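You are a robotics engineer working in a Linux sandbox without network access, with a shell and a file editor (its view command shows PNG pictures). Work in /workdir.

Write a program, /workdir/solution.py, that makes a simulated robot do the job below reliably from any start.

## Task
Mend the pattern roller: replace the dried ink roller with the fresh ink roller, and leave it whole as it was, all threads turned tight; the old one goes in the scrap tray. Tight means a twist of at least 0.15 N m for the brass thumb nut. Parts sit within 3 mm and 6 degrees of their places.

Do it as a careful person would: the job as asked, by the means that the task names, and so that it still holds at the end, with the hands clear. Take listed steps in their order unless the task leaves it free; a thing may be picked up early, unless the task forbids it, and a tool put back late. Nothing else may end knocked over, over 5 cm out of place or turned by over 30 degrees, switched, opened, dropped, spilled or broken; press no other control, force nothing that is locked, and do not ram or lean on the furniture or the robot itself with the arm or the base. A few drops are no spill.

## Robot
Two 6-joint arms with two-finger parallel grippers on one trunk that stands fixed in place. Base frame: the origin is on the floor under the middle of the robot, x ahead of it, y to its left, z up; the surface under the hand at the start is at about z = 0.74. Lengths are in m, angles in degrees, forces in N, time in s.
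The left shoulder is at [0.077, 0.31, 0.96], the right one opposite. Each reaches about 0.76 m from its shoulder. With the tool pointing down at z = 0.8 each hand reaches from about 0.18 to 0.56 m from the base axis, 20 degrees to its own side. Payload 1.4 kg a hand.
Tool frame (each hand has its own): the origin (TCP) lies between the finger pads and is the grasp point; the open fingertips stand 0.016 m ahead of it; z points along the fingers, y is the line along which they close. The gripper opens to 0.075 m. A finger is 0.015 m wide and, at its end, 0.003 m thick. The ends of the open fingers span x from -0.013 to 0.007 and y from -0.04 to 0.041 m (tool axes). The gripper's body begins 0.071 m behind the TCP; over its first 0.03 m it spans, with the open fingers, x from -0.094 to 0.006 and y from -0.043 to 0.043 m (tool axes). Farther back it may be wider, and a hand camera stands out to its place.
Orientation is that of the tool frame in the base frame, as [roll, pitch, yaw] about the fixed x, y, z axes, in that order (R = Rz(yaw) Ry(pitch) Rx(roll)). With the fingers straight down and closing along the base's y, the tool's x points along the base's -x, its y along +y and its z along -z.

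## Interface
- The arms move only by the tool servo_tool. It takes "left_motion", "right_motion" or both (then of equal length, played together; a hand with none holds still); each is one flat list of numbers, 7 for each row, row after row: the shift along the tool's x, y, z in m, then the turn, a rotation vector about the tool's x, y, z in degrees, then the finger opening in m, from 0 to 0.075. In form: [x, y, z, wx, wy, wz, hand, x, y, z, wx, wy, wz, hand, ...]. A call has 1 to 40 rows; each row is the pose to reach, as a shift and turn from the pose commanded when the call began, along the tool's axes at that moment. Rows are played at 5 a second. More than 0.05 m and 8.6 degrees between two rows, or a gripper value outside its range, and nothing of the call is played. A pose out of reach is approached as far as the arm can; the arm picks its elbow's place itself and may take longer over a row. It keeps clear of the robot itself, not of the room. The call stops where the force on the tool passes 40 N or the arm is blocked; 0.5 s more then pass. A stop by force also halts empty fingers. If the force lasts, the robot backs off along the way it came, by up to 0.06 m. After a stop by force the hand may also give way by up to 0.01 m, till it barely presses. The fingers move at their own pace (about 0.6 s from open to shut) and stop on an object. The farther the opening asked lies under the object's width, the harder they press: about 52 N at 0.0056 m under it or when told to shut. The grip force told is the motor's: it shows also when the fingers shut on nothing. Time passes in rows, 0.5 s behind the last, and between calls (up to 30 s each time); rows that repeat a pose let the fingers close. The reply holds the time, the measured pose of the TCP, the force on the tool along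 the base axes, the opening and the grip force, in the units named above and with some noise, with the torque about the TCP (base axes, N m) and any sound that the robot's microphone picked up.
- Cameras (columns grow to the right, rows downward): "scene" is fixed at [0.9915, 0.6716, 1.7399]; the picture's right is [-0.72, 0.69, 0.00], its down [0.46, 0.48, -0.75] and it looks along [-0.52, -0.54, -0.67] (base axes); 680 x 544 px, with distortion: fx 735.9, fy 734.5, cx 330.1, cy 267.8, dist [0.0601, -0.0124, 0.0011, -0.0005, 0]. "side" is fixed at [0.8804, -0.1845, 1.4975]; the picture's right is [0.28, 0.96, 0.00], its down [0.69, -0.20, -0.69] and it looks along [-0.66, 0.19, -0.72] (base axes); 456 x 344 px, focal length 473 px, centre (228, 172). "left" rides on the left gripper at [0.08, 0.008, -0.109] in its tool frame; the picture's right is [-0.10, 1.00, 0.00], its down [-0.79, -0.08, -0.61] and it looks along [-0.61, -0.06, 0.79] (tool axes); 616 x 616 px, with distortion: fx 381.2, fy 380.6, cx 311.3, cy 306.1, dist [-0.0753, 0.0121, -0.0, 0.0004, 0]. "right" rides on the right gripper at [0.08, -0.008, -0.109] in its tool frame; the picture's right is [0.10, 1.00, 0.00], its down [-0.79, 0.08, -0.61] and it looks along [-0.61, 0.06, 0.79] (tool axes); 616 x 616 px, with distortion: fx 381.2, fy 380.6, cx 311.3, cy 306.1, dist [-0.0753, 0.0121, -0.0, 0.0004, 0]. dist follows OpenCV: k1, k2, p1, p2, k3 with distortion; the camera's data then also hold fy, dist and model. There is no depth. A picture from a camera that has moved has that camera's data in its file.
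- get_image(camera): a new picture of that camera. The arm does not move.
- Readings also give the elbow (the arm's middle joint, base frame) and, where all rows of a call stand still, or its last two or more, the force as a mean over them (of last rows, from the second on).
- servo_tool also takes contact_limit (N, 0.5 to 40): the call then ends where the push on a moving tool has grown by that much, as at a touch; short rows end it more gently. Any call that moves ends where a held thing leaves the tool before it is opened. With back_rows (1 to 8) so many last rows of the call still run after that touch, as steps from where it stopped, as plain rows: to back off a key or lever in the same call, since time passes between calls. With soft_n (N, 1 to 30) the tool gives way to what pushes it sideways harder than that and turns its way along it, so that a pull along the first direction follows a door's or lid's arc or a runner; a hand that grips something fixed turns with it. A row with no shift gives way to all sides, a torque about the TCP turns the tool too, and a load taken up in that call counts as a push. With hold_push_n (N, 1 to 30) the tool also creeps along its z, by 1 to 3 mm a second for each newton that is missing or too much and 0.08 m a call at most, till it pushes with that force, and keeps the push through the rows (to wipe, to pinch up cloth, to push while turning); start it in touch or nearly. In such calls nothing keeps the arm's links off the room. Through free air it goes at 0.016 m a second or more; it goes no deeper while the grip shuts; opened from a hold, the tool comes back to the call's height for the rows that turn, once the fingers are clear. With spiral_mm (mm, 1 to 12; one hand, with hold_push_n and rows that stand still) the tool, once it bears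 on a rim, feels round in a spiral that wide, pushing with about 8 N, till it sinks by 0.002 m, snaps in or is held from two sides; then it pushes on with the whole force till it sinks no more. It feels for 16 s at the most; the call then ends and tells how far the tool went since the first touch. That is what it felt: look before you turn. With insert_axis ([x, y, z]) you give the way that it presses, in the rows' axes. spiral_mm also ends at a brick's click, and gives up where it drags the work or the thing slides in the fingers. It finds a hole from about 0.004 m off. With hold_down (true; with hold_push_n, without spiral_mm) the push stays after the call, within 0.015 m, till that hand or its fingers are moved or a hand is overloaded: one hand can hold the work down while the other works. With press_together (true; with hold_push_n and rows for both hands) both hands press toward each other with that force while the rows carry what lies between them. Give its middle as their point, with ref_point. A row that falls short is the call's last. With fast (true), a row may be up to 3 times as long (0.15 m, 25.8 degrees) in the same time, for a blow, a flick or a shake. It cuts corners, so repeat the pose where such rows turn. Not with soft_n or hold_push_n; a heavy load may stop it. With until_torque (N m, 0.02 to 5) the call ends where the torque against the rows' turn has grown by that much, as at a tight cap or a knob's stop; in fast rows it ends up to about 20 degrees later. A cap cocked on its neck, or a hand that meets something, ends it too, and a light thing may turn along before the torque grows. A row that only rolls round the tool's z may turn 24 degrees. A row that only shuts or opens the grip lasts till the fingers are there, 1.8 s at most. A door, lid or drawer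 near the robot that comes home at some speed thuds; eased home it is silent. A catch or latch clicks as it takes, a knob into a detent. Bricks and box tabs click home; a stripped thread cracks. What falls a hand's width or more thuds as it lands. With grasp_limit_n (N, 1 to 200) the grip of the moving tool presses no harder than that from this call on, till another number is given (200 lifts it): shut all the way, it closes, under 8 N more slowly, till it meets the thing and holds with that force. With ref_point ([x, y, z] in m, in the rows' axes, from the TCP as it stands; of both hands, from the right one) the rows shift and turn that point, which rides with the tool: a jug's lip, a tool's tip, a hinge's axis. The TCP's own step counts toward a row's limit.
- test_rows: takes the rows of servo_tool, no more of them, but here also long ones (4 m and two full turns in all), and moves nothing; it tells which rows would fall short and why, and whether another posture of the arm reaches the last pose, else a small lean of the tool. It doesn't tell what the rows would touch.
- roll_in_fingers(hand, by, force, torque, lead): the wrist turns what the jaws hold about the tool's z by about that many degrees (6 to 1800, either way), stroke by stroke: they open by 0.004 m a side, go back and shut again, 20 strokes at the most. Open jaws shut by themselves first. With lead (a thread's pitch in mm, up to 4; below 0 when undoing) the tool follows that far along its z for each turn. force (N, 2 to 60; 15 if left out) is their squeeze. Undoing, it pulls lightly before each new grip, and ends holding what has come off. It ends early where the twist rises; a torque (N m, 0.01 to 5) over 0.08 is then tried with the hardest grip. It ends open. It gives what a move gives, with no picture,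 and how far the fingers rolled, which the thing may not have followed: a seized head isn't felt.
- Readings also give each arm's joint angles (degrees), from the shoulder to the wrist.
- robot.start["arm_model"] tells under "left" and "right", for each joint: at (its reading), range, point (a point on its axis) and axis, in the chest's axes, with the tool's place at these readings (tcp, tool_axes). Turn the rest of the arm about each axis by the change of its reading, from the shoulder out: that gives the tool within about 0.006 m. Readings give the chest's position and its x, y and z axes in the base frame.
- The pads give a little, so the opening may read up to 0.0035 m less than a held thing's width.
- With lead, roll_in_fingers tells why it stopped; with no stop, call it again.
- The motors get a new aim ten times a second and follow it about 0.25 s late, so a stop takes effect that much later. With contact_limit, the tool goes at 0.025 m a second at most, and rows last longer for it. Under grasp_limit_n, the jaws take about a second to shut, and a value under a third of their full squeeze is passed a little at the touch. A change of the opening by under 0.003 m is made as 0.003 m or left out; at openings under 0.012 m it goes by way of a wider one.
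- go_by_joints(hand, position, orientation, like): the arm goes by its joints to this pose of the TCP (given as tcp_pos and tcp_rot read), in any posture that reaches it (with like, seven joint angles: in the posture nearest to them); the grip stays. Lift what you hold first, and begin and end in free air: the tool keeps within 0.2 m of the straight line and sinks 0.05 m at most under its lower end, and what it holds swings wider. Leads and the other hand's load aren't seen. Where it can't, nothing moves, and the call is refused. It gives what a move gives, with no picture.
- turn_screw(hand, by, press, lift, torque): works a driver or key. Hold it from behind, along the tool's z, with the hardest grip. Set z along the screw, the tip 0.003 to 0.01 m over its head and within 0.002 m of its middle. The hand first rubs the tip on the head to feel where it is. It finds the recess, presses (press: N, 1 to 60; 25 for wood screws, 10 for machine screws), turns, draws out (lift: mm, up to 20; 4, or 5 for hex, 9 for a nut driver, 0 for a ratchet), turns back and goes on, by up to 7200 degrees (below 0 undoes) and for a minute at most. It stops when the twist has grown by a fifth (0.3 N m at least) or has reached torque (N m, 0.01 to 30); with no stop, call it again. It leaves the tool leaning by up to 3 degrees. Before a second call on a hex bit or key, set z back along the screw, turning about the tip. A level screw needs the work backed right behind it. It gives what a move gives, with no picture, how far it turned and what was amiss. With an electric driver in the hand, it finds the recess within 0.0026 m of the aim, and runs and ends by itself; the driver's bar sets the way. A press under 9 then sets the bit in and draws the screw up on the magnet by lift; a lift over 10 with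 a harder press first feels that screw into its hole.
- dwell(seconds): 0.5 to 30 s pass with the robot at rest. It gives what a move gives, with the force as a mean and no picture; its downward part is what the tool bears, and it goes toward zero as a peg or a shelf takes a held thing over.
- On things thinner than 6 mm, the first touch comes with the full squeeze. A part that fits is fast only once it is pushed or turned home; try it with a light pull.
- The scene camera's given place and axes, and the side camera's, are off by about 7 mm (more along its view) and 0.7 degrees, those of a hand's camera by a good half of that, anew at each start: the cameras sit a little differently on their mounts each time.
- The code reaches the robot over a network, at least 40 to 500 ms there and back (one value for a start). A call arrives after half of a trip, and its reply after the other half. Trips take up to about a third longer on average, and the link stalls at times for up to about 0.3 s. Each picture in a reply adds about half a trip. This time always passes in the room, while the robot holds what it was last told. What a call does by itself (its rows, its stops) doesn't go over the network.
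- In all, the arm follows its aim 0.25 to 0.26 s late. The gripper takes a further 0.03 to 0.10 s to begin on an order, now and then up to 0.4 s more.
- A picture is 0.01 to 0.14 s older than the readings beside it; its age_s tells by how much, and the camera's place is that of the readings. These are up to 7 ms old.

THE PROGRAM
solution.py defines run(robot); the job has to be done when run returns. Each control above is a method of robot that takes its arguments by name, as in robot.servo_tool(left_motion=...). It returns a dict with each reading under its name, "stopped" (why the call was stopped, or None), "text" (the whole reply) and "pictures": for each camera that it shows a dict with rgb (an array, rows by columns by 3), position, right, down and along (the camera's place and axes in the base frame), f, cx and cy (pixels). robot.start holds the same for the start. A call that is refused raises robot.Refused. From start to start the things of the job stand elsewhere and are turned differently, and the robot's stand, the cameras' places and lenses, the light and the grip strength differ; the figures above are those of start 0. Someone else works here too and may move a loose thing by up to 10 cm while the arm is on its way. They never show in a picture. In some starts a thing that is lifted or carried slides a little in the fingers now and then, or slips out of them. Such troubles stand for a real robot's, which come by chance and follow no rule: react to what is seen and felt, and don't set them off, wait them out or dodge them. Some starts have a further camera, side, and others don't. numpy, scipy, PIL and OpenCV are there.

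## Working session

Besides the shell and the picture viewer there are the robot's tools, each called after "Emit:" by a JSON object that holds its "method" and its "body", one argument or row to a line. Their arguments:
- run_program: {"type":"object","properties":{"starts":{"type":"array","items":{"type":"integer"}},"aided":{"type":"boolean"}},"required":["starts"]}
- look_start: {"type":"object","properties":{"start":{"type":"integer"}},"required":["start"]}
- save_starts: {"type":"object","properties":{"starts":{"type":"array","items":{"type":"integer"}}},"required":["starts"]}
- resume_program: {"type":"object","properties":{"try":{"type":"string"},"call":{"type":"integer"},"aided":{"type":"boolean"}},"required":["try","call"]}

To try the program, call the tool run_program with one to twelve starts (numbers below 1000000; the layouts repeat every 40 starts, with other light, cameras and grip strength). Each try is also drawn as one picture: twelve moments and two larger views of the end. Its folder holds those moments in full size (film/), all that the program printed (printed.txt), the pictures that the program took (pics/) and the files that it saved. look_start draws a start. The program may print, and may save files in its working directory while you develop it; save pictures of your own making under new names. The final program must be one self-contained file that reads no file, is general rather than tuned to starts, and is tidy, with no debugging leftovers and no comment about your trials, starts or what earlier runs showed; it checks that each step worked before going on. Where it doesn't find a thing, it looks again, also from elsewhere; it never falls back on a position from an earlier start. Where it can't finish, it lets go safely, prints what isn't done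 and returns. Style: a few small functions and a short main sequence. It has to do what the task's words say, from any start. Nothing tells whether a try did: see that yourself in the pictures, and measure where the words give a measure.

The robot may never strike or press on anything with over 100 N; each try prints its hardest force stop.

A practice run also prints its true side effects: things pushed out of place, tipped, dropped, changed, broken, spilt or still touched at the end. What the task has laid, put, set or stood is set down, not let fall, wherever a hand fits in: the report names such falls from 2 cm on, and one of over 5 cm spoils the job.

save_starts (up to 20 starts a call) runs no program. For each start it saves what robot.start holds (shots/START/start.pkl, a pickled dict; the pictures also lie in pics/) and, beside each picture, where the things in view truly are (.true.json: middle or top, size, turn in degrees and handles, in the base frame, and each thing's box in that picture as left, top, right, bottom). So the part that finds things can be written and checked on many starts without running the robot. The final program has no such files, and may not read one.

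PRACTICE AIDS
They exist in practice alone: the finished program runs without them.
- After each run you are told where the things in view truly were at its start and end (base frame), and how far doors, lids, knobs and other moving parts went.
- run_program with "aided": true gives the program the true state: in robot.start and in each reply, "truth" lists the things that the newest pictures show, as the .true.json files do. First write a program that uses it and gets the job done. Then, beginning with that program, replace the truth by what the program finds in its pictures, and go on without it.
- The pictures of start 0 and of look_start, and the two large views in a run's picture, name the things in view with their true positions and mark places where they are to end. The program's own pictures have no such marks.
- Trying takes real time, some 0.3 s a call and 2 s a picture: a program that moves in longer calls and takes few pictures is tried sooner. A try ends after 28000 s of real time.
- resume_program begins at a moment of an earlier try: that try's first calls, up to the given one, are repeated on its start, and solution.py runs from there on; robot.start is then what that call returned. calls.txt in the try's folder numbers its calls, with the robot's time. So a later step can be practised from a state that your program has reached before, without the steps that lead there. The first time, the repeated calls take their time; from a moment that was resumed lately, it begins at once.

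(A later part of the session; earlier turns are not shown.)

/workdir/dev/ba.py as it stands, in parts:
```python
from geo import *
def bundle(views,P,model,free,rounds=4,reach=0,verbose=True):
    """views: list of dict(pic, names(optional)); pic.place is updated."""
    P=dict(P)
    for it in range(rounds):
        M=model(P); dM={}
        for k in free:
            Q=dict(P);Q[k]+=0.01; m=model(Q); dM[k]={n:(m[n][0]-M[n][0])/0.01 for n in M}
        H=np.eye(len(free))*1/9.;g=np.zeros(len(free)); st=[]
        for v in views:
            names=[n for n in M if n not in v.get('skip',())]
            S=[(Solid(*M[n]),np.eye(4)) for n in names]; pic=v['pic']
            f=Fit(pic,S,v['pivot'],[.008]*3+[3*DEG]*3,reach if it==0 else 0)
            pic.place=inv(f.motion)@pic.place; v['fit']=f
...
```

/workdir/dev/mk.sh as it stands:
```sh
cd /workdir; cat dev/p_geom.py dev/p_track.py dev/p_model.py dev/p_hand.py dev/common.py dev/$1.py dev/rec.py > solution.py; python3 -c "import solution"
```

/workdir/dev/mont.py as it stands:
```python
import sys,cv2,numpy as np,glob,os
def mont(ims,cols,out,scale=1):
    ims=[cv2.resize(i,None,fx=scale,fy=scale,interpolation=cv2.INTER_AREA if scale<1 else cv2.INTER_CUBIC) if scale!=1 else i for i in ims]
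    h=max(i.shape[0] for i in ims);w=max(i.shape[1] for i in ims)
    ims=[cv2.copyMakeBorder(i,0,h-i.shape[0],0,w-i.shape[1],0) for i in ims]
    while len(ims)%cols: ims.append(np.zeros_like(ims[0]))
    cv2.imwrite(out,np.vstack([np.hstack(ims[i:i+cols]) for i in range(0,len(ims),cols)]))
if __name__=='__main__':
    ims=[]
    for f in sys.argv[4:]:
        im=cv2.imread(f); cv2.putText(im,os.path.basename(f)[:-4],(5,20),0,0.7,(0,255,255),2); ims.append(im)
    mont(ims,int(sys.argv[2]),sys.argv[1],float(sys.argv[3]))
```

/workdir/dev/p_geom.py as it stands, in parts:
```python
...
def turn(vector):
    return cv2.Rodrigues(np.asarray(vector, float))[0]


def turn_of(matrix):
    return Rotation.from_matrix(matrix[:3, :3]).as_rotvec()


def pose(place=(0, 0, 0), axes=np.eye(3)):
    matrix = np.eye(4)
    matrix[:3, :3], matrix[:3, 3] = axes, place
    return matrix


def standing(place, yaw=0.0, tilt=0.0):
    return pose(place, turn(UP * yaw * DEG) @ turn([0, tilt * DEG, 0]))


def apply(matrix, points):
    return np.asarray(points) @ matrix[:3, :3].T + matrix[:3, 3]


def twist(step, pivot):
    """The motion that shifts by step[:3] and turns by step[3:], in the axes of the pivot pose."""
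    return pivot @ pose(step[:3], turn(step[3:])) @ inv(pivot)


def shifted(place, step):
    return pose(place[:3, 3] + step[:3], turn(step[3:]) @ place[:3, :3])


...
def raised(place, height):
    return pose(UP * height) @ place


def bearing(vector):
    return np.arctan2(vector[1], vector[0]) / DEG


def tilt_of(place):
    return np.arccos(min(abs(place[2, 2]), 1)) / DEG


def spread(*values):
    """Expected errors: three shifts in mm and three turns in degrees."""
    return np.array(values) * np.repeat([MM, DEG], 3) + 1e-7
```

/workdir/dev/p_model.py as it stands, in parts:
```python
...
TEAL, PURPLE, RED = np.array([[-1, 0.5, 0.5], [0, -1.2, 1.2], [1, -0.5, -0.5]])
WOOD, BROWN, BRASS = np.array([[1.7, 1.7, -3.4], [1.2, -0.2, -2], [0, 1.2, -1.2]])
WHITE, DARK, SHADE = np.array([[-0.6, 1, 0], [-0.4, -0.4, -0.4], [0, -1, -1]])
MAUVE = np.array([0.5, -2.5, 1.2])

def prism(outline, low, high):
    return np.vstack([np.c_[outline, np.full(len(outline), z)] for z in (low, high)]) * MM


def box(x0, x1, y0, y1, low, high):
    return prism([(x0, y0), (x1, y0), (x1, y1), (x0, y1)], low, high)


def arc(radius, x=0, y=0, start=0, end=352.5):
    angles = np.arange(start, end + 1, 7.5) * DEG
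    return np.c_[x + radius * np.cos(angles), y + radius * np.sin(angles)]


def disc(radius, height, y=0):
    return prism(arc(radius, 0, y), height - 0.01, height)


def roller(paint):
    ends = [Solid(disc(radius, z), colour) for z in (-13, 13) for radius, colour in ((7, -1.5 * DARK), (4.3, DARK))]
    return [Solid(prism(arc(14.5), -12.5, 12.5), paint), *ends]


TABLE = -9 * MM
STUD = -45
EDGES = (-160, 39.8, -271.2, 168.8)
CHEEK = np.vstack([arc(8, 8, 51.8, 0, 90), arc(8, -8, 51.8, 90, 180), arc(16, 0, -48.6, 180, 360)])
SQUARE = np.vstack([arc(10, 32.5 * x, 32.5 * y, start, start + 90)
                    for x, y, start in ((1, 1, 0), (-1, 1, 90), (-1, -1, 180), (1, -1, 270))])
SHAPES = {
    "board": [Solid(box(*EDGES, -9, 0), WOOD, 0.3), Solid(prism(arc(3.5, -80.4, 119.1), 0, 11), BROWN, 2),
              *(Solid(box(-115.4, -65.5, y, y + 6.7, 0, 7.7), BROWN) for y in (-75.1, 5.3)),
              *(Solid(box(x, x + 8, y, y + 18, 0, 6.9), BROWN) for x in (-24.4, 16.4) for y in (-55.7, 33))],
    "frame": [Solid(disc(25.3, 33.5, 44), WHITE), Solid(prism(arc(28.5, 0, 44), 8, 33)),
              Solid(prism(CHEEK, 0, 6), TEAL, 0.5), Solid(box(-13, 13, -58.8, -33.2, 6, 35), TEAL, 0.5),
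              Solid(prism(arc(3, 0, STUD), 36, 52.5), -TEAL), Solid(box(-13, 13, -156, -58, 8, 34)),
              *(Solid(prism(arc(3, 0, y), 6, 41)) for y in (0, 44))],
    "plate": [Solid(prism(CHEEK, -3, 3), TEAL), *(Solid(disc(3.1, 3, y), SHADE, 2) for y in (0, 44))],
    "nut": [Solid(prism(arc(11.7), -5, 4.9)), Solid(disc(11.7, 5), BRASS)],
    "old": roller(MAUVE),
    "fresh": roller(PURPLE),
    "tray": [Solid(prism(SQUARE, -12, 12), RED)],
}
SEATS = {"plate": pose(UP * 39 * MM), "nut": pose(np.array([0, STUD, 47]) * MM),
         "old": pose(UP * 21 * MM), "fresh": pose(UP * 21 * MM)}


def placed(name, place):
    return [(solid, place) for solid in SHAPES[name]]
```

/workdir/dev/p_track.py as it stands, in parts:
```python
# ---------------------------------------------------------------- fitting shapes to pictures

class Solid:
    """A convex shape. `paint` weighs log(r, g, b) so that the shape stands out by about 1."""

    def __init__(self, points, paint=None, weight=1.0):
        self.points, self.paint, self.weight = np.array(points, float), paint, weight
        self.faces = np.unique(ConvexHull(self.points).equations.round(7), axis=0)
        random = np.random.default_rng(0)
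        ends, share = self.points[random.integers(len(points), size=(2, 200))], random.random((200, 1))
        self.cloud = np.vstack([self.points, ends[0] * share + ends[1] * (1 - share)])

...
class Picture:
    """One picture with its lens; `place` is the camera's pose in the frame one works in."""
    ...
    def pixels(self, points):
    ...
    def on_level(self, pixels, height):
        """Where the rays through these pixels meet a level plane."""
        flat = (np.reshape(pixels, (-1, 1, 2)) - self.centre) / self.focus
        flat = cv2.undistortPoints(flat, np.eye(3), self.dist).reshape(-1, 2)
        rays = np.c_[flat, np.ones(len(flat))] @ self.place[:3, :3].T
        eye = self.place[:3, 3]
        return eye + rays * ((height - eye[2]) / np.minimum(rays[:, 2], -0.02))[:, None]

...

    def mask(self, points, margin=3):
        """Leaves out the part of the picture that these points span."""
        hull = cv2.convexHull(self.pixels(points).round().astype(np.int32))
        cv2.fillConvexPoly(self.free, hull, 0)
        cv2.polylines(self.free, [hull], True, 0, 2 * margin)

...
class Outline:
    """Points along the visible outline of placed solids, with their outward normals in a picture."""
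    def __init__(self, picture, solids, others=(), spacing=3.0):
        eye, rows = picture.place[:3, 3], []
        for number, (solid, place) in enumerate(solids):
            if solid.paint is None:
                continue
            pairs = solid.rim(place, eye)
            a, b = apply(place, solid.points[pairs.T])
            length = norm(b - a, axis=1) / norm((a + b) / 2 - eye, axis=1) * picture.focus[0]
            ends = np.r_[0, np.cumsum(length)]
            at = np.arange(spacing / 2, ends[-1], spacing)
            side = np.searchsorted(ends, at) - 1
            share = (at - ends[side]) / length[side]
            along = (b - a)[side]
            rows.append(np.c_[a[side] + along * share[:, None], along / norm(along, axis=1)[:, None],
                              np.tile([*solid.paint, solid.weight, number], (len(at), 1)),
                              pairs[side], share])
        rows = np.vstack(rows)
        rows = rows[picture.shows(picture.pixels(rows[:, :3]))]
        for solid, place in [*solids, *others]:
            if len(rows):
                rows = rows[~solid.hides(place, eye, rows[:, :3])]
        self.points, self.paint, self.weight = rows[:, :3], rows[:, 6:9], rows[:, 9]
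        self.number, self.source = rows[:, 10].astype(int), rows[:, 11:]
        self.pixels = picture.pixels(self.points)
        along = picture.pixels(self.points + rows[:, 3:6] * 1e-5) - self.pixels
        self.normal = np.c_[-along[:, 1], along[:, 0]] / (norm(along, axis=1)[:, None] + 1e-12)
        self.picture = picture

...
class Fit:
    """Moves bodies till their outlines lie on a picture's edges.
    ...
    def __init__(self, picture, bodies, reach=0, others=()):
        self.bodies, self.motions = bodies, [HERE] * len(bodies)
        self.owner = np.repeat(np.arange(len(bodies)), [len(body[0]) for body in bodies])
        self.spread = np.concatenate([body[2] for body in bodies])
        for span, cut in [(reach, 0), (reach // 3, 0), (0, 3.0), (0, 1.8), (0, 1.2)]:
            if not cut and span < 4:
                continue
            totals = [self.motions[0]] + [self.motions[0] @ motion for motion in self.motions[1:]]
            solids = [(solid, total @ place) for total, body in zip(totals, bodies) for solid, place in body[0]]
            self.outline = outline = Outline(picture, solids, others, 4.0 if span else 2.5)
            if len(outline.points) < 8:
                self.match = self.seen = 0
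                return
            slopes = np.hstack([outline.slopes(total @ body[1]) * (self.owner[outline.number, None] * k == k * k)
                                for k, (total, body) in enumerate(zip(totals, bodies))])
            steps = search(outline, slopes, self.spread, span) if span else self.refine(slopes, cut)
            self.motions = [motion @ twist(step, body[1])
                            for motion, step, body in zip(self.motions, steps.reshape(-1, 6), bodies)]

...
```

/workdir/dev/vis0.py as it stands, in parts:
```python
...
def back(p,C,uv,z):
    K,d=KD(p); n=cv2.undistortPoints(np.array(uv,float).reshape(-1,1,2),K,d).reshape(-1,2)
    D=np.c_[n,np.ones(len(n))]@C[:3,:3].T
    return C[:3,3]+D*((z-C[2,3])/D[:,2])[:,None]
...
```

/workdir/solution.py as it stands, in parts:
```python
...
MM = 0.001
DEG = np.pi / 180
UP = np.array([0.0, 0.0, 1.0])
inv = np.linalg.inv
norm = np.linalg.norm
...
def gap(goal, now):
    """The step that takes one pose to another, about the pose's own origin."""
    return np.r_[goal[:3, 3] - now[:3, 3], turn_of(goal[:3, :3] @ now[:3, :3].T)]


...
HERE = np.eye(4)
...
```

```bash
cd /workdir/dev; python3 - <<'EOF'
s=open('p_track.py').read()
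s=s.replace('''    def __init__(self, points, paint=None, weight=1.0):
        self.points, self.paint, self.weight = np.array(points, float), paint, weight
''','''    def __init__(self, points, paint=None, weight=1.0, hollow=False):
        self.points, self.paint, self.weight, self.hollow = np.array(points, float), paint, weight, hollow
''')
s=s.replace("            if len(rows):\n","            if len(rows) and not solid.hollow:\n")
s=s.replace('''    def mask(self, points''','''    def blobs(self, colour, height):
        """Middle, bearing and spread on a level plane of the largest patches of this colour."""
        red, green, blue = np.moveaxis(self.log, -1, 0)
        tones = np.stack([red - green, blue - green, green - np.percentile(green, 75)], -1)
        like = (norm((tones - colour[0]) / colour[1], axis=2) < 1) & (self.free > 0)
        _, labels, stats, _ = cv2.connectedComponentsWithStats(like.astype(np.uint8))
        for label in 1 + np.argsort(-stats[1:, 4])[:12]:
            if stats[label, 4] >= 12:
                points = self.on_level(np.argwhere(labels == label)[:, ::-1], height)
                sizes, axes = np.linalg.eigh(np.cov(points[:, :2].T))
                yield points.mean(0), bearing(axes[:, 1]), np.sqrt(sizes[1])

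    def mask(self, points''')
open('p_track.py','w').write(s)
s=open('p_model.py').read()
s=s[:s.index('SHAPES = {')].replace("MAUVE = np.array([0.5, -2.5, 1.2])","MAUVE = np.array([-1.5, -1, 1.3])")+'''SHAPES = {
    "board": [Solid(box(*EDGES, -9, 0), WOOD, 0.3), Solid(prism(arc(3.5, -80.4, 119.1), 0, 11), BROWN, 2),
              *(Solid(box(-115.4, -65.5, y, y + 6.7, 0, 7.7), BROWN) for y in (-75.1, 5.3)),
              *(Solid(box(x, x + 8, y, y + 18, 0, 6.9), BROWN) for x in (-24.4, 16.4) for y in (-55.7, 33))],
    "frame": [Solid(disc(25.3, 33.5, 44), WHITE), Solid(prism(arc(28.5, 0, 44), 8, 33)),
              Solid(prism(CHEEK, 0, 6), TEAL, 0.5), Solid(box(-13, 13, -58.8, -33.2, 6, 35), TEAL, 0.5),
              Solid(prism(arc(3, 0, STUD), 36, 52.5), -TEAL), Solid(box(-13, 13, -156, -58, 8, 34)),
              *(Solid(prism(arc(3, 0, y), 6, 41)) for y in (0, 44))],
    "plate": [Solid(prism(CHEEK, -3, 3), TEAL), *(Solid(disc(3.1, 3, y), SHADE, 2) for y in (0, 44))],
    "nut": [Solid(prism(arc(11.7), -5, 4.9)), Solid(disc(11.7, 5), BRASS)],
    "old": roller(MAUVE),
    "fresh": roller(PURPLE),
    "tray": [Solid(prism(SQUARE, -12, 12), RED, hollow=True), Solid(prism(SQUARE * 0.95, -12, -8)),
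             *(Solid(box(*sides, -11, 11.5)) for near in (-42, 39)
               for sides in ((near, near + 3, -34, 34), (-34, 34, near, near + 3)))],
}
# Middle and range of log(r / g), log(b / g) and brightness.
COLOURS = {"plate": ([-1.2, 0, -0.3], [0.55, 0.4, 3]), "nut": ([0.3, -1.1, -0.4], [0.35, 0.42, 3]),
           "old": ([0.1, 0.1, -0.55], [0.14, 0.16, 0.45]), "fresh": ([0.5, 0.9, -1], [0.5, 0.55, 3]),
           "tray": ([1.5, -0.1, -1], [0.55, 0.4, 3])}
HALF = {name: abs(shapes[0].points).max(0) for name, shapes in SHAPES.items()}
SEATS = {"plate": pose(UP * 39 * MM), "nut": pose(np.array([0, STUD, 47]) * MM),
         "old": pose(UP * 21 * MM), "fresh": pose(UP * 21 * MM)}
ROUND = ("nut", "old", "fresh")


def placed(places):
    return [(solid, place) for name, place in places.items() for solid in SHAPES[name]]


class Relief:
    """The height of all that stands on the bench, on a millimetre grid."""

    def __init__(self, places):
        levels = np.full((1200, 1200), TABLE, np.float32)
        corners = [apply(place, solid.points) for solid, place in placed(places) if not solid.hollow]
        for points in sorted(corners, key=lambda points: points[:, 2].max()):
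            cv2.fillConvexPoly(levels, cv2.convexHull(self.cells(points)), points[:, 2].max())
        self.levels = {0: levels}

    @staticmethod
    def cells(points):
        return (points[..., :2] / MM + 600).round().clip(0, 1199).astype(np.int32)

    def over(self, points, margin=0):
        """How high the points stand over what lies within `margin` mm of them."""
        if margin not in self.levels:
            patch = cv2.getStructuringElement(cv2.MORPH_ELLIPSE, (2 * margin + 1, 2 * margin + 1))
            self.levels[margin] = cv2.dilate(self.levels[0], patch)
        u, v = self.cells(points).T
        return (points[:, 2] - self.levels[margin][v, u]).min()

    def room(self, points):
        """The free space beside the points, in mm."""
        return next((margin for margin in (8, 5, 3, 1) if self.over(points, margin) > 0), 0)


'''
open('p_model.py','w').write(s)
EOF
cat > p_hand.py <<'EOF'
# ---------------------------------------------------------------- the hands

JOINTS = [0, 1, 3, 4, 5, 6]
MOUNTS = {"left": pose([0.08, 0.008, -0.1094], turn(np.array([-28.43, -31.38, 91.76]) * DEG)),
          "right": pose([0.08, -0.008, -0.1094], turn(np.array([-30.56, -27.73, 81.09]) * DEG))}
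FINGER = np.array([(-32.09, 1.14, -16.14), (-17.22, 0.13, 0.37), (-4.6, 0.15, 14.4), (5.81, 0.17, 14.34),
                   (6.42, 2.71, 14.49), (6.64, 7.55, -13.21), (6.76, 20.94, -45.44),
                   (7, 30, -65), (-45, 2, -60), (-6, 0, 16), (-6, 3, 16), (6.5, 0, 16), (6.5, 3, 16)]) * MM
FINGER_CLOUD = Solid(FINGER).cloud
BODY_CLOUD = np.vstack([Solid(box(-94, 8, -50, 50, -130, -68)).cloud,
                        apply(MOUNTS["left"], Solid(box(-30, 30, -24, 24, -30, 4)).cloud)])
PINCH = np.array([-1, 0, 9.5]) * MM


def tool(point, yaw, lean):
    """The tool's pose with the pinch at this point; it leans about the line the fingers close along."""
    axes = standing(point, yaw, -lean)[:3, :3] @ np.diag([-1.0, 1, -1])
    return pose(point - axes @ PINCH, axes)


def yaw_of(place):
    return bearing(np.cross(place[:3, 1], UP))


def fingers(opening, points=FINGER):
    return [(points + [0, opening / 2, 0]) * [1, sign, 1] for sign in (1, -1)]


def gripper(*openings):
    return np.vstack([BODY_CLOUD, *(part for opening in openings for part in fingers(opening, FINGER_CLOUD))])


def between(start, end, share):
    """A pose on the straight way between two, with the hand never turned through its back."""
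    swing = UP * (yaw_of(end) - yaw_of(start)) * DEG
    rest = turn_of(turn(-swing) @ end[:3, :3] @ start[:3, :3].T)
    axes = turn(swing * share) @ turn(rest * share) @ start[:3, :3]
    return pose(apply(start, PINCH) * (1 - share) + apply(end, PINCH) * share - axes @ PINCH, axes)


class FingerEdge:
    """A finger's outline as the hand's camera sees it."""
    paint, weight, hollow = DARK, 1.0, True

    def __init__(self, points):
        self.points = points[:7][::-1] if points[0, 1] > 0 else points[:7]

    def rim(self, place, eye):
        return np.c_[0:6, 1:7]


class Linkage:
    """One arm's joints, for telling what it reaches."""

    def __init__(self, start, side, work):
        model = start["arm_model"][side]
        chest = inv(work) @ pose(start["chest position"], np.transpose(start["chest axes"]))
        self.rest, self.range = np.radians(model["at"])[JOINTS], np.radians(model["range"])[JOINTS]
        self.points = apply(chest, np.array(model["point"])[JOINTS])
        self.axes = np.array(model["axis"])[JOINTS] @ chest[:3, :3].T
        self.axes /= norm(self.axes, axis=1)[:, None]
        self.tool = chest @ pose(model["tcp"], Rotation.from_matrix(np.transpose(model["tool_axes"])).as_matrix())

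    def forward(self, angles):
        motion, axes, points = HERE, [], []
        for axis, point, angle in zip(self.axes, self.points, angles - self.rest):
            axes.append(motion[:3, :3] @ axis)
            points.append(apply(motion, point))
            motion = motion @ twist(np.r_[0, 0, 0, axis * angle], pose(point))
        place = motion @ self.tool
        return place, np.c_[np.cross(axes, place[:3, 3] - points), axes].T

    def spare(self, goal):
        """Degrees left to the nearest joint limit or to a stretched elbow; below 0 if out of reach."""
        angles, scale = self.rest, np.repeat([1, 0.2], 3)
        for _ in range(14):
            place, slopes = self.forward(angles)
            miss, slopes = gap(goal, place) * scale, slopes * scale[:, None]
            if norm(miss) < 0.3 * MM:
                room = np.r_[angles - self.range[:, 0], self.range[:, 1] - angles] / DEG
                return min(room.min(), (angles[2] / DEG - 25) / 2)
            step = np.linalg.solve(slopes.T @ slopes + 1e-4 * np.eye(6), slopes.T @ miss)
            angles = np.clip(angles + step * min(1, 0.6 / abs(step).max()), *self.range.T)
        return -1.0


class Hand:
    """One hand. `read` is its pose by the motors, `error` what its camera adds to that."""

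    def __init__(self, robot, side, work):
        self.robot, self.side, self.work, self.reply = robot, side, work, robot.start
        self.linkage = Linkage(robot.start, side, work)
        self.mount, self.error = MOUNTS[side], np.zeros(6)
        self.aim, self.grip, self.checked = self.read, self.opening, self.read
        self.load, self.hold = None, HERE
        self.home = inv(work) @ tool(np.array([0.24, 0.4 if side == "left" else -0.4, 0.96]), 0, 0)

    @property
    def read(self):
        axes = Rotation.from_euler("xyz", self.reply[self.side + "_tcp_rot"], degrees=True).as_matrix()
        return inv(self.work) @ pose(self.reply[self.side + "_tcp_pos"], axes)

    @property
    def place(self):
        return shifted(self.read, self.error)

    @property
    def opening(self):
        return min(self.reply[self.side + "_opening"], 0.075)

    def command(self, place):
        return shifted(place, -self.error)

    def spare(self, place):
        return self.linkage.spare(self.command(place))

    def play(self, aims, **options):
        rows = []
        for aim in aims:
            step = inv(self.aim) @ aim
            rows += [*step[:3, 3], *turn_of(step) / DEG, self.grip]
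        self.reply = self.robot.servo_tool(**{self.side + "_motion": [float(v) for v in rows]}, **options)
        short = self.reply["stopped"] or any("out of reach" in key for key in self.reply)
        self.aim = self.read if short else aims[-1]
        if short: note('   short',[v[:70] for k,v in self.reply.items() if k=='stopped' and v or 'out of reach' in k],*ft(self))  #D
        return not short

    def steer(self, aim, speed=0.1, rest=3, **options):
        """Eases the command along a straight line to this one."""
        step = gap(aim, self.aim)
        angle = max(norm(step[3:]) / DEG, abs(yaw_of(aim) - yaw_of(self.aim)))
        count = int(np.ceil(1.6 * max(norm(step[:3]) * 5 / speed, angle / 7.5, 0.5)))
        shares = (1 - np.cos(np.arange(1, count + 1) * np.pi / count)) / 2
        aims = [between(self.aim, aim, share) for share in shares] + [aim] * rest
        return all(self.play(aims[at:at + 40], **options) for at in range(0, len(aims), 40))

    def go(self, place, **options):
        return self.steer(self.command(place), **options)

    def rise(self, height, **options):
        return self.steer(raised(self.aim, height), **options)

    def settle(self, place, within=0.6 * MM, tries=6):
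        """Corrects the command till the hand has truly come to rest at this place."""
        for _ in range(tries):
            miss = gap(place, self.place)
            if norm(miss[:3] * [1, 1, 0.6]) < within and norm(miss[3:]) < 25 * within:
                return True
            self.steer(shifted(self.aim, 0.6 * miss))
        return False

    def set_grip(self, opening, force=None):
        self.grip = opening
        self.play([self.aim] * (5 if force else 3), **({"grasp_limit_n": force} if force else {}))

    def picture(self):
        picture = Picture(self.robot.get_image(camera=self.side)["pictures"][self.side])
        picture.place = self.mount
        return picture

    def calibrate(self):
        """Finds how the camera sits on the gripper from the outline of the fingers."""
        edges = [(FingerEdge(points), HERE) for points in fingers(self.opening)]
        fit = Fit(self.picture(), [(edges, self.mount, spread(5, 5, 5, 0.15, 0.15, 0.15))], 36)
        note('calibrate',self.side,fit.match,mmdeg(gap(inv(fit.motions[0]) @ self.mount,self.mount)))  #D
        if fit.match > 0.7:
            self.mount = inv(fit.motions[0]) @ self.mount
        return fit.match > 0.7

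    def view(self):
        """A picture placed in the work frame, with the gripper masked out."""
        picture = self.picture()
        for points in fingers(self.opening):
            cv2.fillPoly(picture.free, [picture.pixels(points[:9]).round().astype(np.int32)], 0)
        picture.free[400:] = 0
        picture.free = cv2.erode(picture.free, np.ones((7, 7), np.uint8))
        picture.place = self.place @ self.mount
        return picture


EOF
cat > p_bench.py <<'EOF'
# ---------------------------------------------------------------- finding things

def find_board(picture, level):
    """The work frame in the picture's own frame, found from the teal side plate."""
    solids, best = placed({"board": HERE, "frame": HERE, **{name: SEATS[name] for name in ("plate", "nut")}}), (0, None)
    for middle, axis, size in picture.blobs(COLOURS["plate"], level + 33 * MM):
        for yaw in (axis - 90, axis + 90) if 18 * MM < size < 55 * MM else ():
            guess = standing(middle, yaw) @ pose(np.array([0, 5, -33]) * MM)
            reach = int(picture.focus[0] * 0.025 / norm(middle - picture.place[:3, 3]))
            fit = Fit(picture, [([(solid, guess @ place) for solid, place in solids], guess,
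                                 spread(10, 10, 5, 2, 2, 5))], reach)
            if fit.seen > 60 and fit.match > max(0.5, best[0]):
                best = fit.match, fit.motions[0] @ guess
    note('board',best[0])  #D
    return best[1]


def upended(name, place):
    """The same pose of a thing that is alike both ways up, with its z not pointing down."""
    if place[2, 2] < 0:
        place = place @ standing((0, 0, 0), 0, 180)
    return standing(place[:3, 3], bearing(place[:3, 2]), tilt_of(place)) if name in ROUND else place


class Bench:
    """What is known of the work: `mounted` parts are placed on the frame, `loose` ones on the bench."""

    def __init__(self, robot):
        self.robot, self.frame, self.loose = robot, HERE, {}
        self.mounted = {name: SEATS[name] for name in ("old", "plate", "nut")}
        self.cameras = [name for name in ("scene", "side") if name in robot.start["pictures"]]
        self.work, self.hands = HERE, []

    @property
    def assembly(self):
        return {"frame": self.frame, **{name: self.frame @ seat for name, seat in self.mounted.items()}}

    def places(self, *without):
        places = {"board": HERE, **self.assembly, **self.loose}
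        return {name: place for name, place in places.items() if name not in without}

    def register(self, picture, pivot, doubt, slack=1):
        """Places the picture by the board and the frame; the frame has some play in its cleats."""
        for scale in (doubt, 2 * doubt + 1):
            fit = Fit(picture, [(placed({"board": HERE}), pivot, scale * spread(1.5, 1.5, 1.5, 0.5, 0.5, 0.5)),
                                (placed(self.assembly), self.frame, slack * spread(0.6, 0.8, 0, 0, 0, 0.4))],
                      int(8 * scale), placed(self.loose))
            note('   fit',scale,fit.match,fit.seen)  #D
            if fit.match > 0.6 and fit.seen > 40:
                picture.place, self.frame = inv(fit.motions[0]) @ picture.place, fit.motions[1] @ self.frame
                return True
        return False

    def look(self, hand):
        """A picture of the hand's camera; it also tells where the hand, the frame and the load are."""
        picture = hand.view()
        if hand.load:
            self.check_load(hand, picture)
        step = gap(hand.read, hand.checked)
        if self.register(picture, hand.place, min(1 + norm(step[:3]) * 15 + norm(step[3:]), 3)):
            hand.error, hand.checked = gap(picture.place @ inv(hand.mount), hand.read), hand.read
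        note('look',hand.side,mmdeg(hand.error),'pinch',apply(hand.place,PINCH)*1000,'frame',mmdeg(gap(self.frame,HERE))[[0,1,5]]); keep(self,hand,picture)  #D
        return picture

    def check_load(self, hand, picture):
        """Follows a thing that slides in the fingers, and masks it out of the picture."""
        solids, pivot = placed({hand.load: hand.place @ hand.hold}), hand.place @ pose(PINCH)
        for scale in (1, 5):
            fit = Fit(picture, [(solids, pivot, spread(0.7 * scale, 0.4, 0.7 * scale, 0.5, 2 * scale, 0.5))], 4 * scale)
            if fit.match > 0.6:
                hand.hold = inv(hand.place) @ fit.motions[0] @ hand.place @ hand.hold
                break
        note('   load',hand.load,scale,fit.match,fit.seen,mmdeg(gap(inv(pivot)@fit.motions[0]@pivot,HERE)),'tilt',tilt_of(hand.place@hand.hold))  #D
        picture.mask(apply(hand.place @ hand.hold, SHAPES[hand.load][0].points))

    def measure(self, picture, name, guess, reach):
        """How well a loose thing fits near this guess, and its pose; what is about level is set on its support."""
        others = self.places(name)
        reach = int(np.clip(picture.focus[0] * reach / norm(guess[:3, 3] - picture.place[:3, 3]), 4, 40))
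        fit = Fit(picture, [(placed({name: guess}), pose(guess[:3, 3]), spread(6, 6, 4, 8, 8, 10))], reach, placed(others))
        place = upended(name, fit.motions[0] @ guess)
        if fit.match < 0.45 or fit.seen < 12:
            return 0, place
        level = standing(place[:3, 3], bearing(place[:3, 0]))
        drop = Relief(others).over(apply(level, SHAPES[name][0].cloud * [0.7, 0.7, 1]))
        if tilt_of(place) < 9 and abs(drop) < 8 * MM:
            level[:3, 3] = picture.on_level(picture.pixels(place[:3, 3]), place[2, 3] - drop)[0]
            firm = Fit(picture, [(placed({name: level}), level, spread(2, 2, 0, 0, 0, 3))], 0, placed(others))
            if firm.match > fit.match - 0.1:
                return firm.match, firm.motions[0] @ level
        return fit.match * (drop > -25 * MM) * 0.95, place

    def track(self, picture, name):
        """Whether a loose thing is still about where it was; its pose is brought up to date."""
        match, place = self.measure(picture, name, self.loose[name], 8 * MM) if name in self.loose else (0, None)
        if name in self.loose: note('   track',name,match,show(place),truth(self,name))  #D
        if match > 0.6:
            self.loose[name] = place
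        return match > 0.6

    def spot(self, picture, name):
        """Whether a loose thing shows anywhere in the picture; its pose is brought up to date."""
        best, size = (0.6, None), HALF[name].max()
        for middle, axis, width in picture.blobs(COLOURS[name], HALF[name][2]):
            if norm(middle) > 0.5 or not 0.3 * size < width < 1.3 * size:
                continue
            turns = {"plate": [(axis - 90, 0), (axis + 90, 0)], "tray": [(yaw, 0) for yaw in (0, 22, 45, 67)]}
            for yaw, tilt in turns.get(name, [(0, 0)] + [(yaw, 90) for yaw in range(0, 180, 30)]):
                best = max(best, self.measure(picture, name, standing(middle, yaw, tilt), 15 * MM), key=lambda x: x[0])
        if best[1] is not None:
            self.loose[name] = best[1]
            note('   spot',name,best[0],show(best[1]),truth(self,name))  #D
        return best[1] is not None

    def overlook(self, data):
        """A picture of a fixed camera, placed in the work frame."""
        picture = Picture(data)
        picture.place = inv(self.work) @ picture.place
        self.register(picture, HERE, 2 if "dist" in data else 3, slack=0)
        return picture


EOF
cat > devlib.py <<'EOF'
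NAMES={'plate':'side plate','nut':'brass thumb nut','old':'dried ink roller','fresh':'fresh ink roller','tray':'scrap tray','frame':'roller frame'}
def mmdeg(g): return np.r_[g[:3]*1000,g[3:]/DEG]
def show(p): return np.r_[p[:3,3]*1000,bearing(p[:3,0]),tilt_of(p)].round(1)
def ft(h): return np.array(h.reply[h.side+'_ft_force']),np.array(h.reply[h.side+'_wrist_torque']),h.opening*1000,h.reply[h.side+'_gripper_force']
def fmt(a): return ' '.join(np.array2string(x,precision=2,suppress_small=True,max_line_width=200) if isinstance(x,np.ndarray) else ('%.2f'%x if isinstance(x,float) else str(x)) for x in a)
EOF
cat > load.py <<'EOF'
import sys,pickle,glob,os,json,time
sys.path.insert(0,'/workdir/dev')
for _p in('geom','track','model','hand','bench','plan'):
    if os.path.exists('/workdir/dev/p_%s.py'%_p): exec(compile(open('/workdir/dev/p_%s.py'%_p).read(),'p_%s.py'%_p,'exec'))
exec(open('/workdir/dev/devlib.py').read())
VERBOSE=[0]
def note(*a):
    if VERBOSE[0]: print(fmt(a))
def truth(*a): return ''
def keep(*a): pass
from mont import mont
np.set_printoptions(precision=2,suppress=True,linewidth=170)
def rgb(f): return cv2.imread(f)[...,::-1].copy()
def calls(run):
    """the log with the pictures put back"""
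    d=glob.glob('/workdir/runs/'+run+'*')[0] if '/' not in run else run
    L=pickle.load(open(d+'/log.pkl','rb')); fs=sorted(glob.glob(d+'/pics/*.png'),key=lambda f:int(os.path.basename(f).split('_')[0]))
    n=sum(1 for c in L if c[0]=='get_image'); later=fs[len(fs)-n:]; k=0
    for name,kw,r in L:
        if name=='get_image':
            assert kw['camera'] in later[k]; r['pictures'][kw['camera']]['file']=later[k]; k+=1
    for c,p in L[0][2]['pictures'].items(): p['file']=d+'/pics/000_%s.png'%c
    return L
def data(p): return {**p,'rgb':rgb(p['file'])}
def draw(pic,fit=None,outline=None,s=2):
    im=cv2.resize(pic.rgb[...,::-1].astype(np.uint8),None,fx=s,fy=s,interpolation=cv2.INTER_CUBIC)
    for f in (fit if isinstance(fit,list) else [fit] if fit else []):
        o=f.outline
        if not hasattr(f,'found') or len(f.found)!=len(o.pixels): continue
        for p,ok in zip(o.pixels,f.found): cv2.circle(im,tuple(((p+.5)*s-.5).round().astype(int).tolist()),1,(0,255,0) if ok else (255,0,255),-1)
    if outline is not None:
        for p in outline.pixels: cv2.circle(im,tuple(((p+.5)*s-.5).round().astype(int).tolist()),1,(255,0,0),-1)
    return im
def shot(s):
    st=pickle.load(open('/workdir/shots/%d/start.pkl'%s,'rb')); T={}
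    for c in st['pictures']: T.update({t['name']:t for t in json.load(open('/workdir/shots/%d/pics/000_%s.true.json'%(s,c)))['things']})
    c=T['pattern roller board']['centre']; return st,T,pose([c[0]+.06,c[1]+.051,.749])
class Replay:
    def __init__(s,start): s.start=start; s.next=None
    def get_image(s,camera): return {'pictures':{camera:data(s.next)}}
EOF
cat > t13.py <<'EOF'
from load import *
for s in range(int(sys.argv[1]),40,int(sys.argv[2])):
    st,T,W=shot(s); t0=time.time(); o=[]
    for cam in('scene','side'):
        if cam not in st['pictures']: continue
        w=find_board(Picture(st['pictures'][cam]),.749)
        if w is None: o.append(cam+' NONE'); continue
        o.append(cam+' '+fmt([mmdeg(gap(w,W)).round(0)]))
        b=Bench(Replay(st)); b.work=standing([*w[:2,3],.749],bearing(w[:3,0])); pic=b.overlook(st['pictures'][cam])
        for n in('fresh','tray'):
            t=T[NAMES[n]]
            o.append(fmt([(b.loose[n][:3,3]-apply(inv(W),t['centre'])).round(3)*1000,'%d/%d'%(tilt_of(b.loose[n]),t['tilt'])]) if b.spot(pic,n) else n+' NONE')
    print(s,' '.join(o).replace('. ',' ').replace('.]',']').replace('  ',' '),'%.0fs'%(time.time()-t0),flush=True)
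EOF
export OMP_NUM_THREADS=1 OPENBLAS_NUM_THREADS=1; python3 t13.py 0 2 > /tmp/a.txt 2>&1 & python3 t13.py 1 2 > /tmp/b.txt 2>&1; wait; sort -n /tmp/a.txt /tmp/b.txt
```

```text
                                                                                ~~~~~~~~~~^^^^^^^^^^^^^^^^^^^^^
                                                                                ~~~~~~~~~~^^^^^^^^^^^^^^^^^^^^^
                        (placed(self.assembly), self.frame, slack * spread(0.6, 0.8, 0, 0, 0, 0.4))],
                        (placed(self.assembly), self.frame, slack * spread(0.6, 0.8, 0, 0, 0, 0.4))],
              int(8 * scale), placed(self.loose))
              int(8 * scale), placed(self.loose))
            ~~~~~~^^^^^^^^^^^^^^^^^^^^^^^^^^^^^^^^^^^^
            ~~~~~~^^^^^^^^^^^^^^^^^^^^^^^^^^^^^^^^^^^^
    b=Bench(Replay(st)); b.work=standing([*w[:2,3],.749],bearing(w[:3,0])); pic=b.overlook(st['pictures'][cam])
    b=Bench(Replay(st)); b.work=standing([*w[:2,3],.749],bearing(w[:3,0])); pic=b.overlook(st['pictures'][cam])
    fit = Fit(picture, [(placed({"board": HERE}), pivot, scale * spread(1.5, 1.5, 1.5, 0.5, 0.5, 0.5)),
    fit = Fit(picture, [(placed({"board": HERE}), pivot, scale * spread(1.5, 1.5, 1.5, 0.5, 0.5, 0.5)),
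    r = gufunc(a, signature=signature)
    r = gufunc(a, signature=signature)
    raise LinAlgError("Matrix is not positive definite")
    raise LinAlgError("Matrix is not positive definite")
    root = np.linalg.cholesky(inv(bend / (1.3 * width) ** 2 + np.diag(spread ** -2.0)))
    root = np.linalg.cholesky(inv(bend / (1.3 * width) ** 2 + np.diag(spread ** -2.0)))
    self.register(picture, HERE, 2 if "dist" in data else 3, slack=0)
    self.register(picture, HERE, 2 if "dist" in data else 3, slack=0)
    steps = search(outline, slopes, self.spread, span) if span else self.refine(slopes, cut)
    steps = search(outline, slopes, self.spread, span) if span else self.refine(slopes, cut)
    ~~~~~~~~~~~~~^^^^^^^^^^^^^^^^^^^^^^^^^^^^^^^^^^^^^^^^^^^^^^^^^^^^
    ~~~~~~~~~~~~~^^^^^^^^^^^^^^^^^^^^^^^^^^^^^^^^^^^^^^^^^^^^^^^^^^^^
  File "/workdir/dev/t13.py", line 9, in <module>
  File "/workdir/dev/t13.py", line 9, in <module>
  File "p_bench.py", line 119, in overlook
  File "p_bench.py", line 119, in overlook
  File "p_bench.py", line 45, in register
  File "p_bench.py", line 45, in register
  File "p_track.py", line 160, in search
  File "p_track.py", line 160, in search
  File "p_track.py", line 193, in __init__
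  File "p_track.py", line 193, in __init__
  root = np.linalg.cholesky(inv(bend / (1.3 * width) ** 2 + np.diag(spread ** -2.0)))
  root = np.linalg.cholesky(inv(bend / (1.3 * width) ** 2 + np.diag(spread ** -2.0)))
Traceback (most recent call last):
Traceback (most recent call last):
numpy.linalg.LinAlgError: Matrix is not positive definite
numpy.linalg.LinAlgError: Matrix is not positive definite
p_track.py:160: RuntimeWarning: divide by zero encountered in power
p_track.py:160: RuntimeWarning: divide by zero encountered in power
```

```bash
cd /workdir/dev; sed -i 's/np.repeat(\[MM, DEG\], 3) + 1e-7/np.repeat([MM, DEG], 3)/' p_geom.py; sed -i 's/self.spread = np.concatenate(\[body\[2\] for body in bodies\])/self.spread = np.concatenate([body[2] for body in bodies]) + 1e-7/' p_track.py
cat > par.sh <<'EOF'
export OMP_NUM_THREADS=1 OPENBLAS_NUM_THREADS=1; cd /workdir/dev
python3 $1 0 2 > /tmp/a.txt 2>/tmp/ae.txt & python3 $1 1 2 > /tmp/b.txt 2>/tmp/be.txt; wait; sort -s -n /tmp/a.txt /tmp/b.txt; tail -8 /tmp/ae.txt; tail -3 /tmp/be.txt
EOF
chmod +x par.sh; ./par.sh t13.py
```

```text
0 scene [ -4 -16 -13 -0 -0 -0] [ 0 1 -0] 0/0 [ 1 -4 -2] 5/0 side [-8 -1 2 -0 1 -0] [-0 0 -0] 0/0 [-3 -1 -2] 7/0 2s
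1 scene [-3 2 12 0 -0 0] [-1 0 -1] 0/0 [-3 -1 -2] 2/0 side [ -3  8 -11  0  1  0] fresh NONE [-3 -2 -1] 0/0 2s
2 scene [-3 -7 -2 -1 0 -0] [ 2 -0 0] 3/0 [-3 -2 -3] 1/0 side [-8 -0 -6 -0 -0 1] [ 0 -1 -0] 0/0 [-1 1 -2] 14/0 2s
3 scene [-12 12  5 -0  0 -0] [-2 0 -0] 0/0 [-2 -3 -3] 0/0 side [11 0 -6 -0 -0 0] [-1 1 -1] 0/0 [-4 -1 -4] 11/0 2s
4 scene [-4 18 3 1 0 -1] [-2 1 -0] 0/0 [-5 -2 -2] 5/0 side [-2 -1 -3 -1 -0 -0] [-1 1 -1] 0/0 [-1 -3 -3] 0/0 2s
5 scene [ 9 10 -0 0 -0 0] [-1 0 -0] 0/0 [-5 -1 -3] 5/0 side [-2 -8 0 -1 0 -1] [-0 1 -1] 0/0 [ 1 -3 -2] 1/0 2s
6 scene [ 0 -4 -6 -0 -0 -0] [-1 0 -1] 0/0 [-3 -6 -5] 0/0 side [-2 12 2 1 0 0] [-1 0 -1] 0/0 [-3 -1 -2] 7/0 2s
7 scene [ 4 -1 1 -0 0 0] [-1 1 -0] 0/0 [-5 -1 -3] 5/0 side [-11 17 -2  1  0  1] fresh NONE [-1 -2 -2] 0/0 2s
8 scene NONE side [-7 1 -8 -0 -0 -0] [-1 -1 -0] 0/0 [-4 -2 -2] 5/0 1s
9 scene [-3 -6 -4 -1 -0 0] [-0 -0 -1] 0/0 [-2 -1 -1] 2/0 side [ 1 -2 -6 0 -0 -0] [-0 -1 -1] 0/0 [-3 -4 -2] 6/0 2s
10 scene [ 1 -1 -3 -0 -0 0] [-1 0 -1] 1/0 [-4 -2 -4] 2/0 side [-0 -9 -7 -0 -0 0] [-2 -0 -0] 0/0 [-0 -5 -2] 4/0 2s
11 scene [-10 -3 -13  0 -0  0] [-1 -0 -1] 3/0 [-3 -0 -2] 1/0 side [ 3  1 -12 -0  1  1] fresh NONE [-5 2 -2] 4/0 2s
12 scene [ 5 -11  1 -0 -0  1] [-0 0 -0] 0/0 [-4 -2 -2] 3/0 side [-4 2 -4 0 -0 -0] [ 0 -1 -1] 0/0 [ 1 -3 -2] 8/0 2s
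13 scene [ -6 -8 -14 -0 -1 -0] [-1 -0 -1] 0/0 [-3 -1 -1] 8/0 side [ -2  4 -10 -0 -0  0] [-0 -1 -1] 0/0 [-1 3 -3] 12/0 2s
14 scene [ 3 -1 -7 0 -0 0] [ 1 -0 -1] 0/0 [-3 -2 -2] 4/0 side [ 3 4 1 0 -0 -0] [-0 -3 0] 88/0 [-2 2 -3] 4/0 2s
15 scene [-14  5 -10  0  1 -0] fresh NONE [-2 -2 -3] 1/0 side [-4 9 -7 1 -0 -0] fresh NONE [ 1 -4 -2] 6/0 2s
16 scene [-6 -8 -3 -0 0 -0] [ 0 -0 -1] 0/0 [-3 -2 -2] 6/0 side [-11  7 -9 -0  0  0] [ 0 -1 -1] 0/0 [-2 -2 -4] 0/0 2s
17 scene [-24  9 -7  0  1  0] [-1 0 -1] 0/0 [-3 -2 -1] 8/0 side [-3 -3 -2 -0 -0 -0] [-2 0 -1] 0/0 [ 1 -3 -2] 2/0 2s
18 scene [-9 -2 -3 -0 -0 -0] [ 3 -1 1] 12/16 [-5 1 -5] 1/0 side [ 2 -12 -5 -0 -0  0] [3 2 3] 6/16 [-4 -2 0] 0/0 2s
19 scene [-5 3 -8 1 -0 0] [-1 -0 -0] 0/0 [-3 -3 -4] 1/0 side [11 -3 -5 0 -1 -0] [-1 0 -1] 0/0 [-1 -2 -1] 1/0 2s
20 scene [ 3 -1 1 -1 0 -1] [-0 -0 -1] 0/0 [-5 -4 -3] 4/0 side NONE 1s
21 scene [-13 -8 -8 -1  0 -0] [-0 -1 -1] 0/0 [-1 -1 -2] 2/0 side NONE 1s
22 scene [ 2 11 -4 -0 -0 0] [ 0 -0 -0] 0/0 [-3 -1 -3] 0/0 side [ 2 9 -3 1 0 0] [ -8 -14 -4] 89/0 [-5 -5 -3] 0/0 2s
23 scene [-16 18  1  1  0 -0] [4 1 4] 82/90 [-2 -3 -3] 0/0 side [ 4 8 -2 0 -0 0] fresh NONE [-3 -1 -3] 2/0 2s
24 scene [-23 -6  5  0  1  0] [-1 -0 -1] 0/0 [-3 -1 -4] 1/0 side [ -6  2 -10 -0 -1  0] fresh NONE [ 0 2 -3] 8/0 1s
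25 scene [-12  3  0  0  0 -0] [-0 0 -0] 0/0 [-3 -2 -2] 5/0 side [-2 -3 -2 -1 0 0] [-0 0 -0] 0/0 [-2 -4 -3] 0/0 2s
26 scene [-1 -4 -8 -0 -0 -0] [-0 0 -1] 0/0 [-3 -3 -4] 0/0 side NONE 1s
27 scene [ 4 9 -6 -1 -0 -1] [ 3 -2 3] 82/90 [-4 -1 -3] 7/0 side [ 1 -2 -4 -1 -0 1] fresh NONE [-2 -1 -1] 7/0 2s
28 scene [ -3 -2 -10  0  0  0] [-1 0 -1] 0/0 [-3 -3 -4] 1/0 side [-5 -3 -1 -0 -0 1] [ 1 -1 1] 89/0 [-2 -2 -2] 7/0 2s
29 scene [ -1  0 -11  0 -0  0] [-0 -0 -1] 0/0 [-5 -2 -3] 6/0 side NONE 1s
30 scene [ -6 -15 -2 -0 -0  1] [-1 -1 -1] 0/0 [-5 -5 -5] 0/0 side [ 0 6 -6 0 0 0] [-0 -1 -0] 0/0 [-2 -2 -3] 1/0 2s
31 scene [-7 5 -3 0 -0 0] fresh NONE [-4 -1 -4] 1/0 side [-3 2 -8 -0 -0 -0] fresh NONE [-2 -5 -0] 8/0 2s
32 scene [-9 -3 1 -0 0 0] [-2 1 -0] 0/0 [-4 -1 -1] 4/0 side [ 7 4 5 0 0 -0] [-1 1 -1] 0/0 [ 0 -0 -2] 1/0 2s
33 scene [ -8 -15  2 -1  1  0] [-0 1 -0] 0/0 [-2 -2 0] 6/0 side [ 5 0 -3 0 -0 0] [-2 0 -1] 0/0 [-2 -3 -2] 9/0 2s
34 scene [-12  0  0 -0 -0 -0] [-1 -0 -1] 0/0 [-1 -1 -2] 2/0 side [-3 -4 -6 -1 -0 1] [-0 0 -0] 0/0 [-4 -2 -4] 2/0 2s
35 scene [-13  5 -3 -0  0 -0] [1 0 4] 0/24 [-4 -1 -2] 4/0 side [ 5 7 -3 0 -0 -0] fresh NONE [ 2 2 -2] 5/0 1s
36 scene [ 5 -2 -4 1 0 0] [ 0 -0 -1] 0/0 [-3 -4 -5] 0/0 side [ 2 6 -5 -0 1 0] [-1 -2 -1] 0/0 [-2 0 -3] 1/0 2s
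37 scene [-13 -10 -2 -0  1 -0] [-1 -0 -1] 0/0 [-3 -4 -4] 0/0 side [-1 -1 -5 -0 0 0] fresh NONE [-3 -2 -1] 7/0 1s
38 scene [-3 -1 4 0 0 0] [-1 0 -1] 0/0 [-3 -3 -3] 1/0 side [ 7 -1 -3 0 0 0] [-0 -0 -1] 0/0 [-1 -3 -1] 7/0 2s
39 scene [-7 2 -3 -0 -0 -1] [-1 -0 -2] 2/0 [-5 -4 -5] 0/0 side [10 4 -5 -0 -0 -0] fresh NONE [ 2 -2 -4] 2/0 2s
```

```bash
cd /workdir/dev; python3 - <<'EOF'
s=open('ba.py').read()
s=s.replace('from geo import *','from load import *').replace("M=model(P); dM={}","M=model(P); dM={}")
open('ba.py','w').write('''from load import *
def bundle(views,P,model,free,rounds=4,reach=0,verbose=True):
    """model(P,view) -> dict name:(points,paint,weight[,hollow]); pic.place is updated."""
    P=dict(P); sp=spread(8,8,8,3,3,3)
    for it in range(rounds):
        H=np.eye(len(free))*1/9.;g=np.zeros(len(free)); st=[]
        for v in views:
            M=model(P,v); names=list(M); dM={}
            for k in free:
                Q=dict(P);Q[k]+=0.01; m=model(Q,v); dM[k]={n:(m[n][0]-M[n][0])/0.01 for n in M}
            S=[(Solid(*M[n]),HERE) for n in names]; pic=v['pic']; piv=pose(v['pivot'])
            f=Fit(pic,[(S,piv,sp)],reach if it==0 else 0)
            if f.seen<20: continue
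            pic.place=inv(f.motions[0])@pic.place; v['fit']=f
            o=Outline(pic,S,(),2.5); off,clear=o.edges(); Jp=o.slopes(piv)
            cut=5 if it<rounds-3 else 2 if it<rounds-1 else 1.2
            w=o.weight*clear*(1-(off/cut).clip(-1,1)**2)**2
            Jm=np.zeros((len(off),len(free)))
            a,b,sh=o.source[:,0].astype(int),o.source[:,1].astype(int),o.source[:,2:]
            for j,k in enumerate(free):
                d=np.zeros((len(off),3))
                for i,n in enumerate(names):
                    s=o.number==i
                    if s.any(): d[s]=dM[k][n][a[s]]*(1-sh[s])+dM[k][n][b[s]]*sh[s]
                Jm[:,j]=((pic.pixels(o.points+d*.01)-o.pixels)*o.normal).sum(1)/.01
            A=Jp.T@(Jp*w[:,None])+np.diag(sp**-2.);B=Jp.T@(Jm*w[:,None])
            H+=Jm.T@(Jm*w[:,None])-B.T@np.linalg.solve(A,B); g+=Jm.T@(w*off)-B.T@np.linalg.solve(A,Jp.T@(w*off))
            st.append((f.match,np.sqrt((w*off**2).sum()/w.sum())))
        d=np.linalg.solve(H,g)
        for k,x in zip(free,d): P[k]+=x
        if verbose and it in(0,rounds-1): print(it,len(st),np.mean(st,0),np.abs(d).max())
    sd=np.sqrt(np.diag(inv(H)))
    print(', '.join('%s=%.2f(%.2f)'%(k,P[k],s) for k,s in zip(free,sd)))
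    return P
def fixed(places): return {'%s%d'%(n,i):(apply(p,s.points),s.paint,s.weight,s.hollow) for n,p in places.items() for i,s in enumerate(SHAPES[n])}
''')
EOF
cat > t14.py <<'EOF'
from ba import *
V=[]
for s in range(0,40,1):
    st,T,W=shot(s)
    if s==18: continue
    for side in('right','left'):
        R=Replay(st); h=Hand(R,side,W); R.get_image=lambda camera:{'pictures':{camera:st['pictures'][camera]}}
        ok=h.calibrate(); pic=h.view(); w=find_board(pic,0)
        print(s,side,ok,None if w is None else mmdeg(gap(w,HERE)).round(0)) if (not ok or w is None) and side=='right' else 0
        if w is None or side=='left': continue
        pic.place=inv(w)@pic.place; t=T['scrap tray']; f=T['fresh ink roller']
        V.append(dict(pic=pic,pivot=np.zeros(3),tray=standing(apply(inv(W),t['centre']),t['yaw']),fresh=pose(apply(inv(W),f['centre'])) if f['tilt']==0 else None))
def sq(w,r): return np.vstack([arc(r,(w-r)*x,(w-r)*y,a,a+90) for x,y,a in((1,1,0),(-1,1,90),(-1,-1,180),(1,-1,270))])
def model(P,v):
    g=type('g',(),P); M=fixed({'board':HERE,'frame':HERE,'plate':SEATS['plate'],'nut':SEATS['nut']})
    M['t']=(apply(pose([g.tx*MM,g.ty*MM,0])@v['tray'],np.vstack([prism(sq(g.w0,g.r0),-12,-11.99),prism(sq(g.w1,g.r1),g.z1-.01,g.z1)])),RED,1)
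    return M
P0=dict(tx=0,ty=0,w0=41,w1=42.5,r0=10,r1=10,z1=11)
P=bundle(V[:24],P0,model,list(P0),6,8)
mont([draw(v['pic'],v['fit'],s=2)[:700] for v in V[:4]],2,'../v/m.png',.55)
EOF
rm -f ../v/m.png; python3 t14.py
```

```text
0 right True None
1 right True None
2 right True None
4 right True None
5 right True None
6 right True None
7 right True None
11 right True None
12 right True None
13 right True None
14 right True None
15 right True None
21 right True None
25 right True None
26 right True None
27 right True None
29 right True None
30 right True None
31 right True None
32 right True None
33 right True None
34 right True None
35 right True None
36 right True None
37 right True None
39 right True None
0 13 [0.81 0.82] 1.8949578078262694
5 13 [0.86 0.29] 0.16151933882192576
tx=-0.15(0.15), ty=-1.63(0.10), w0=40.74(0.14), w1=42.87(0.08), r0=9.36(0.42), r1=12.27(0.23), z1=8.66(0.46)
```

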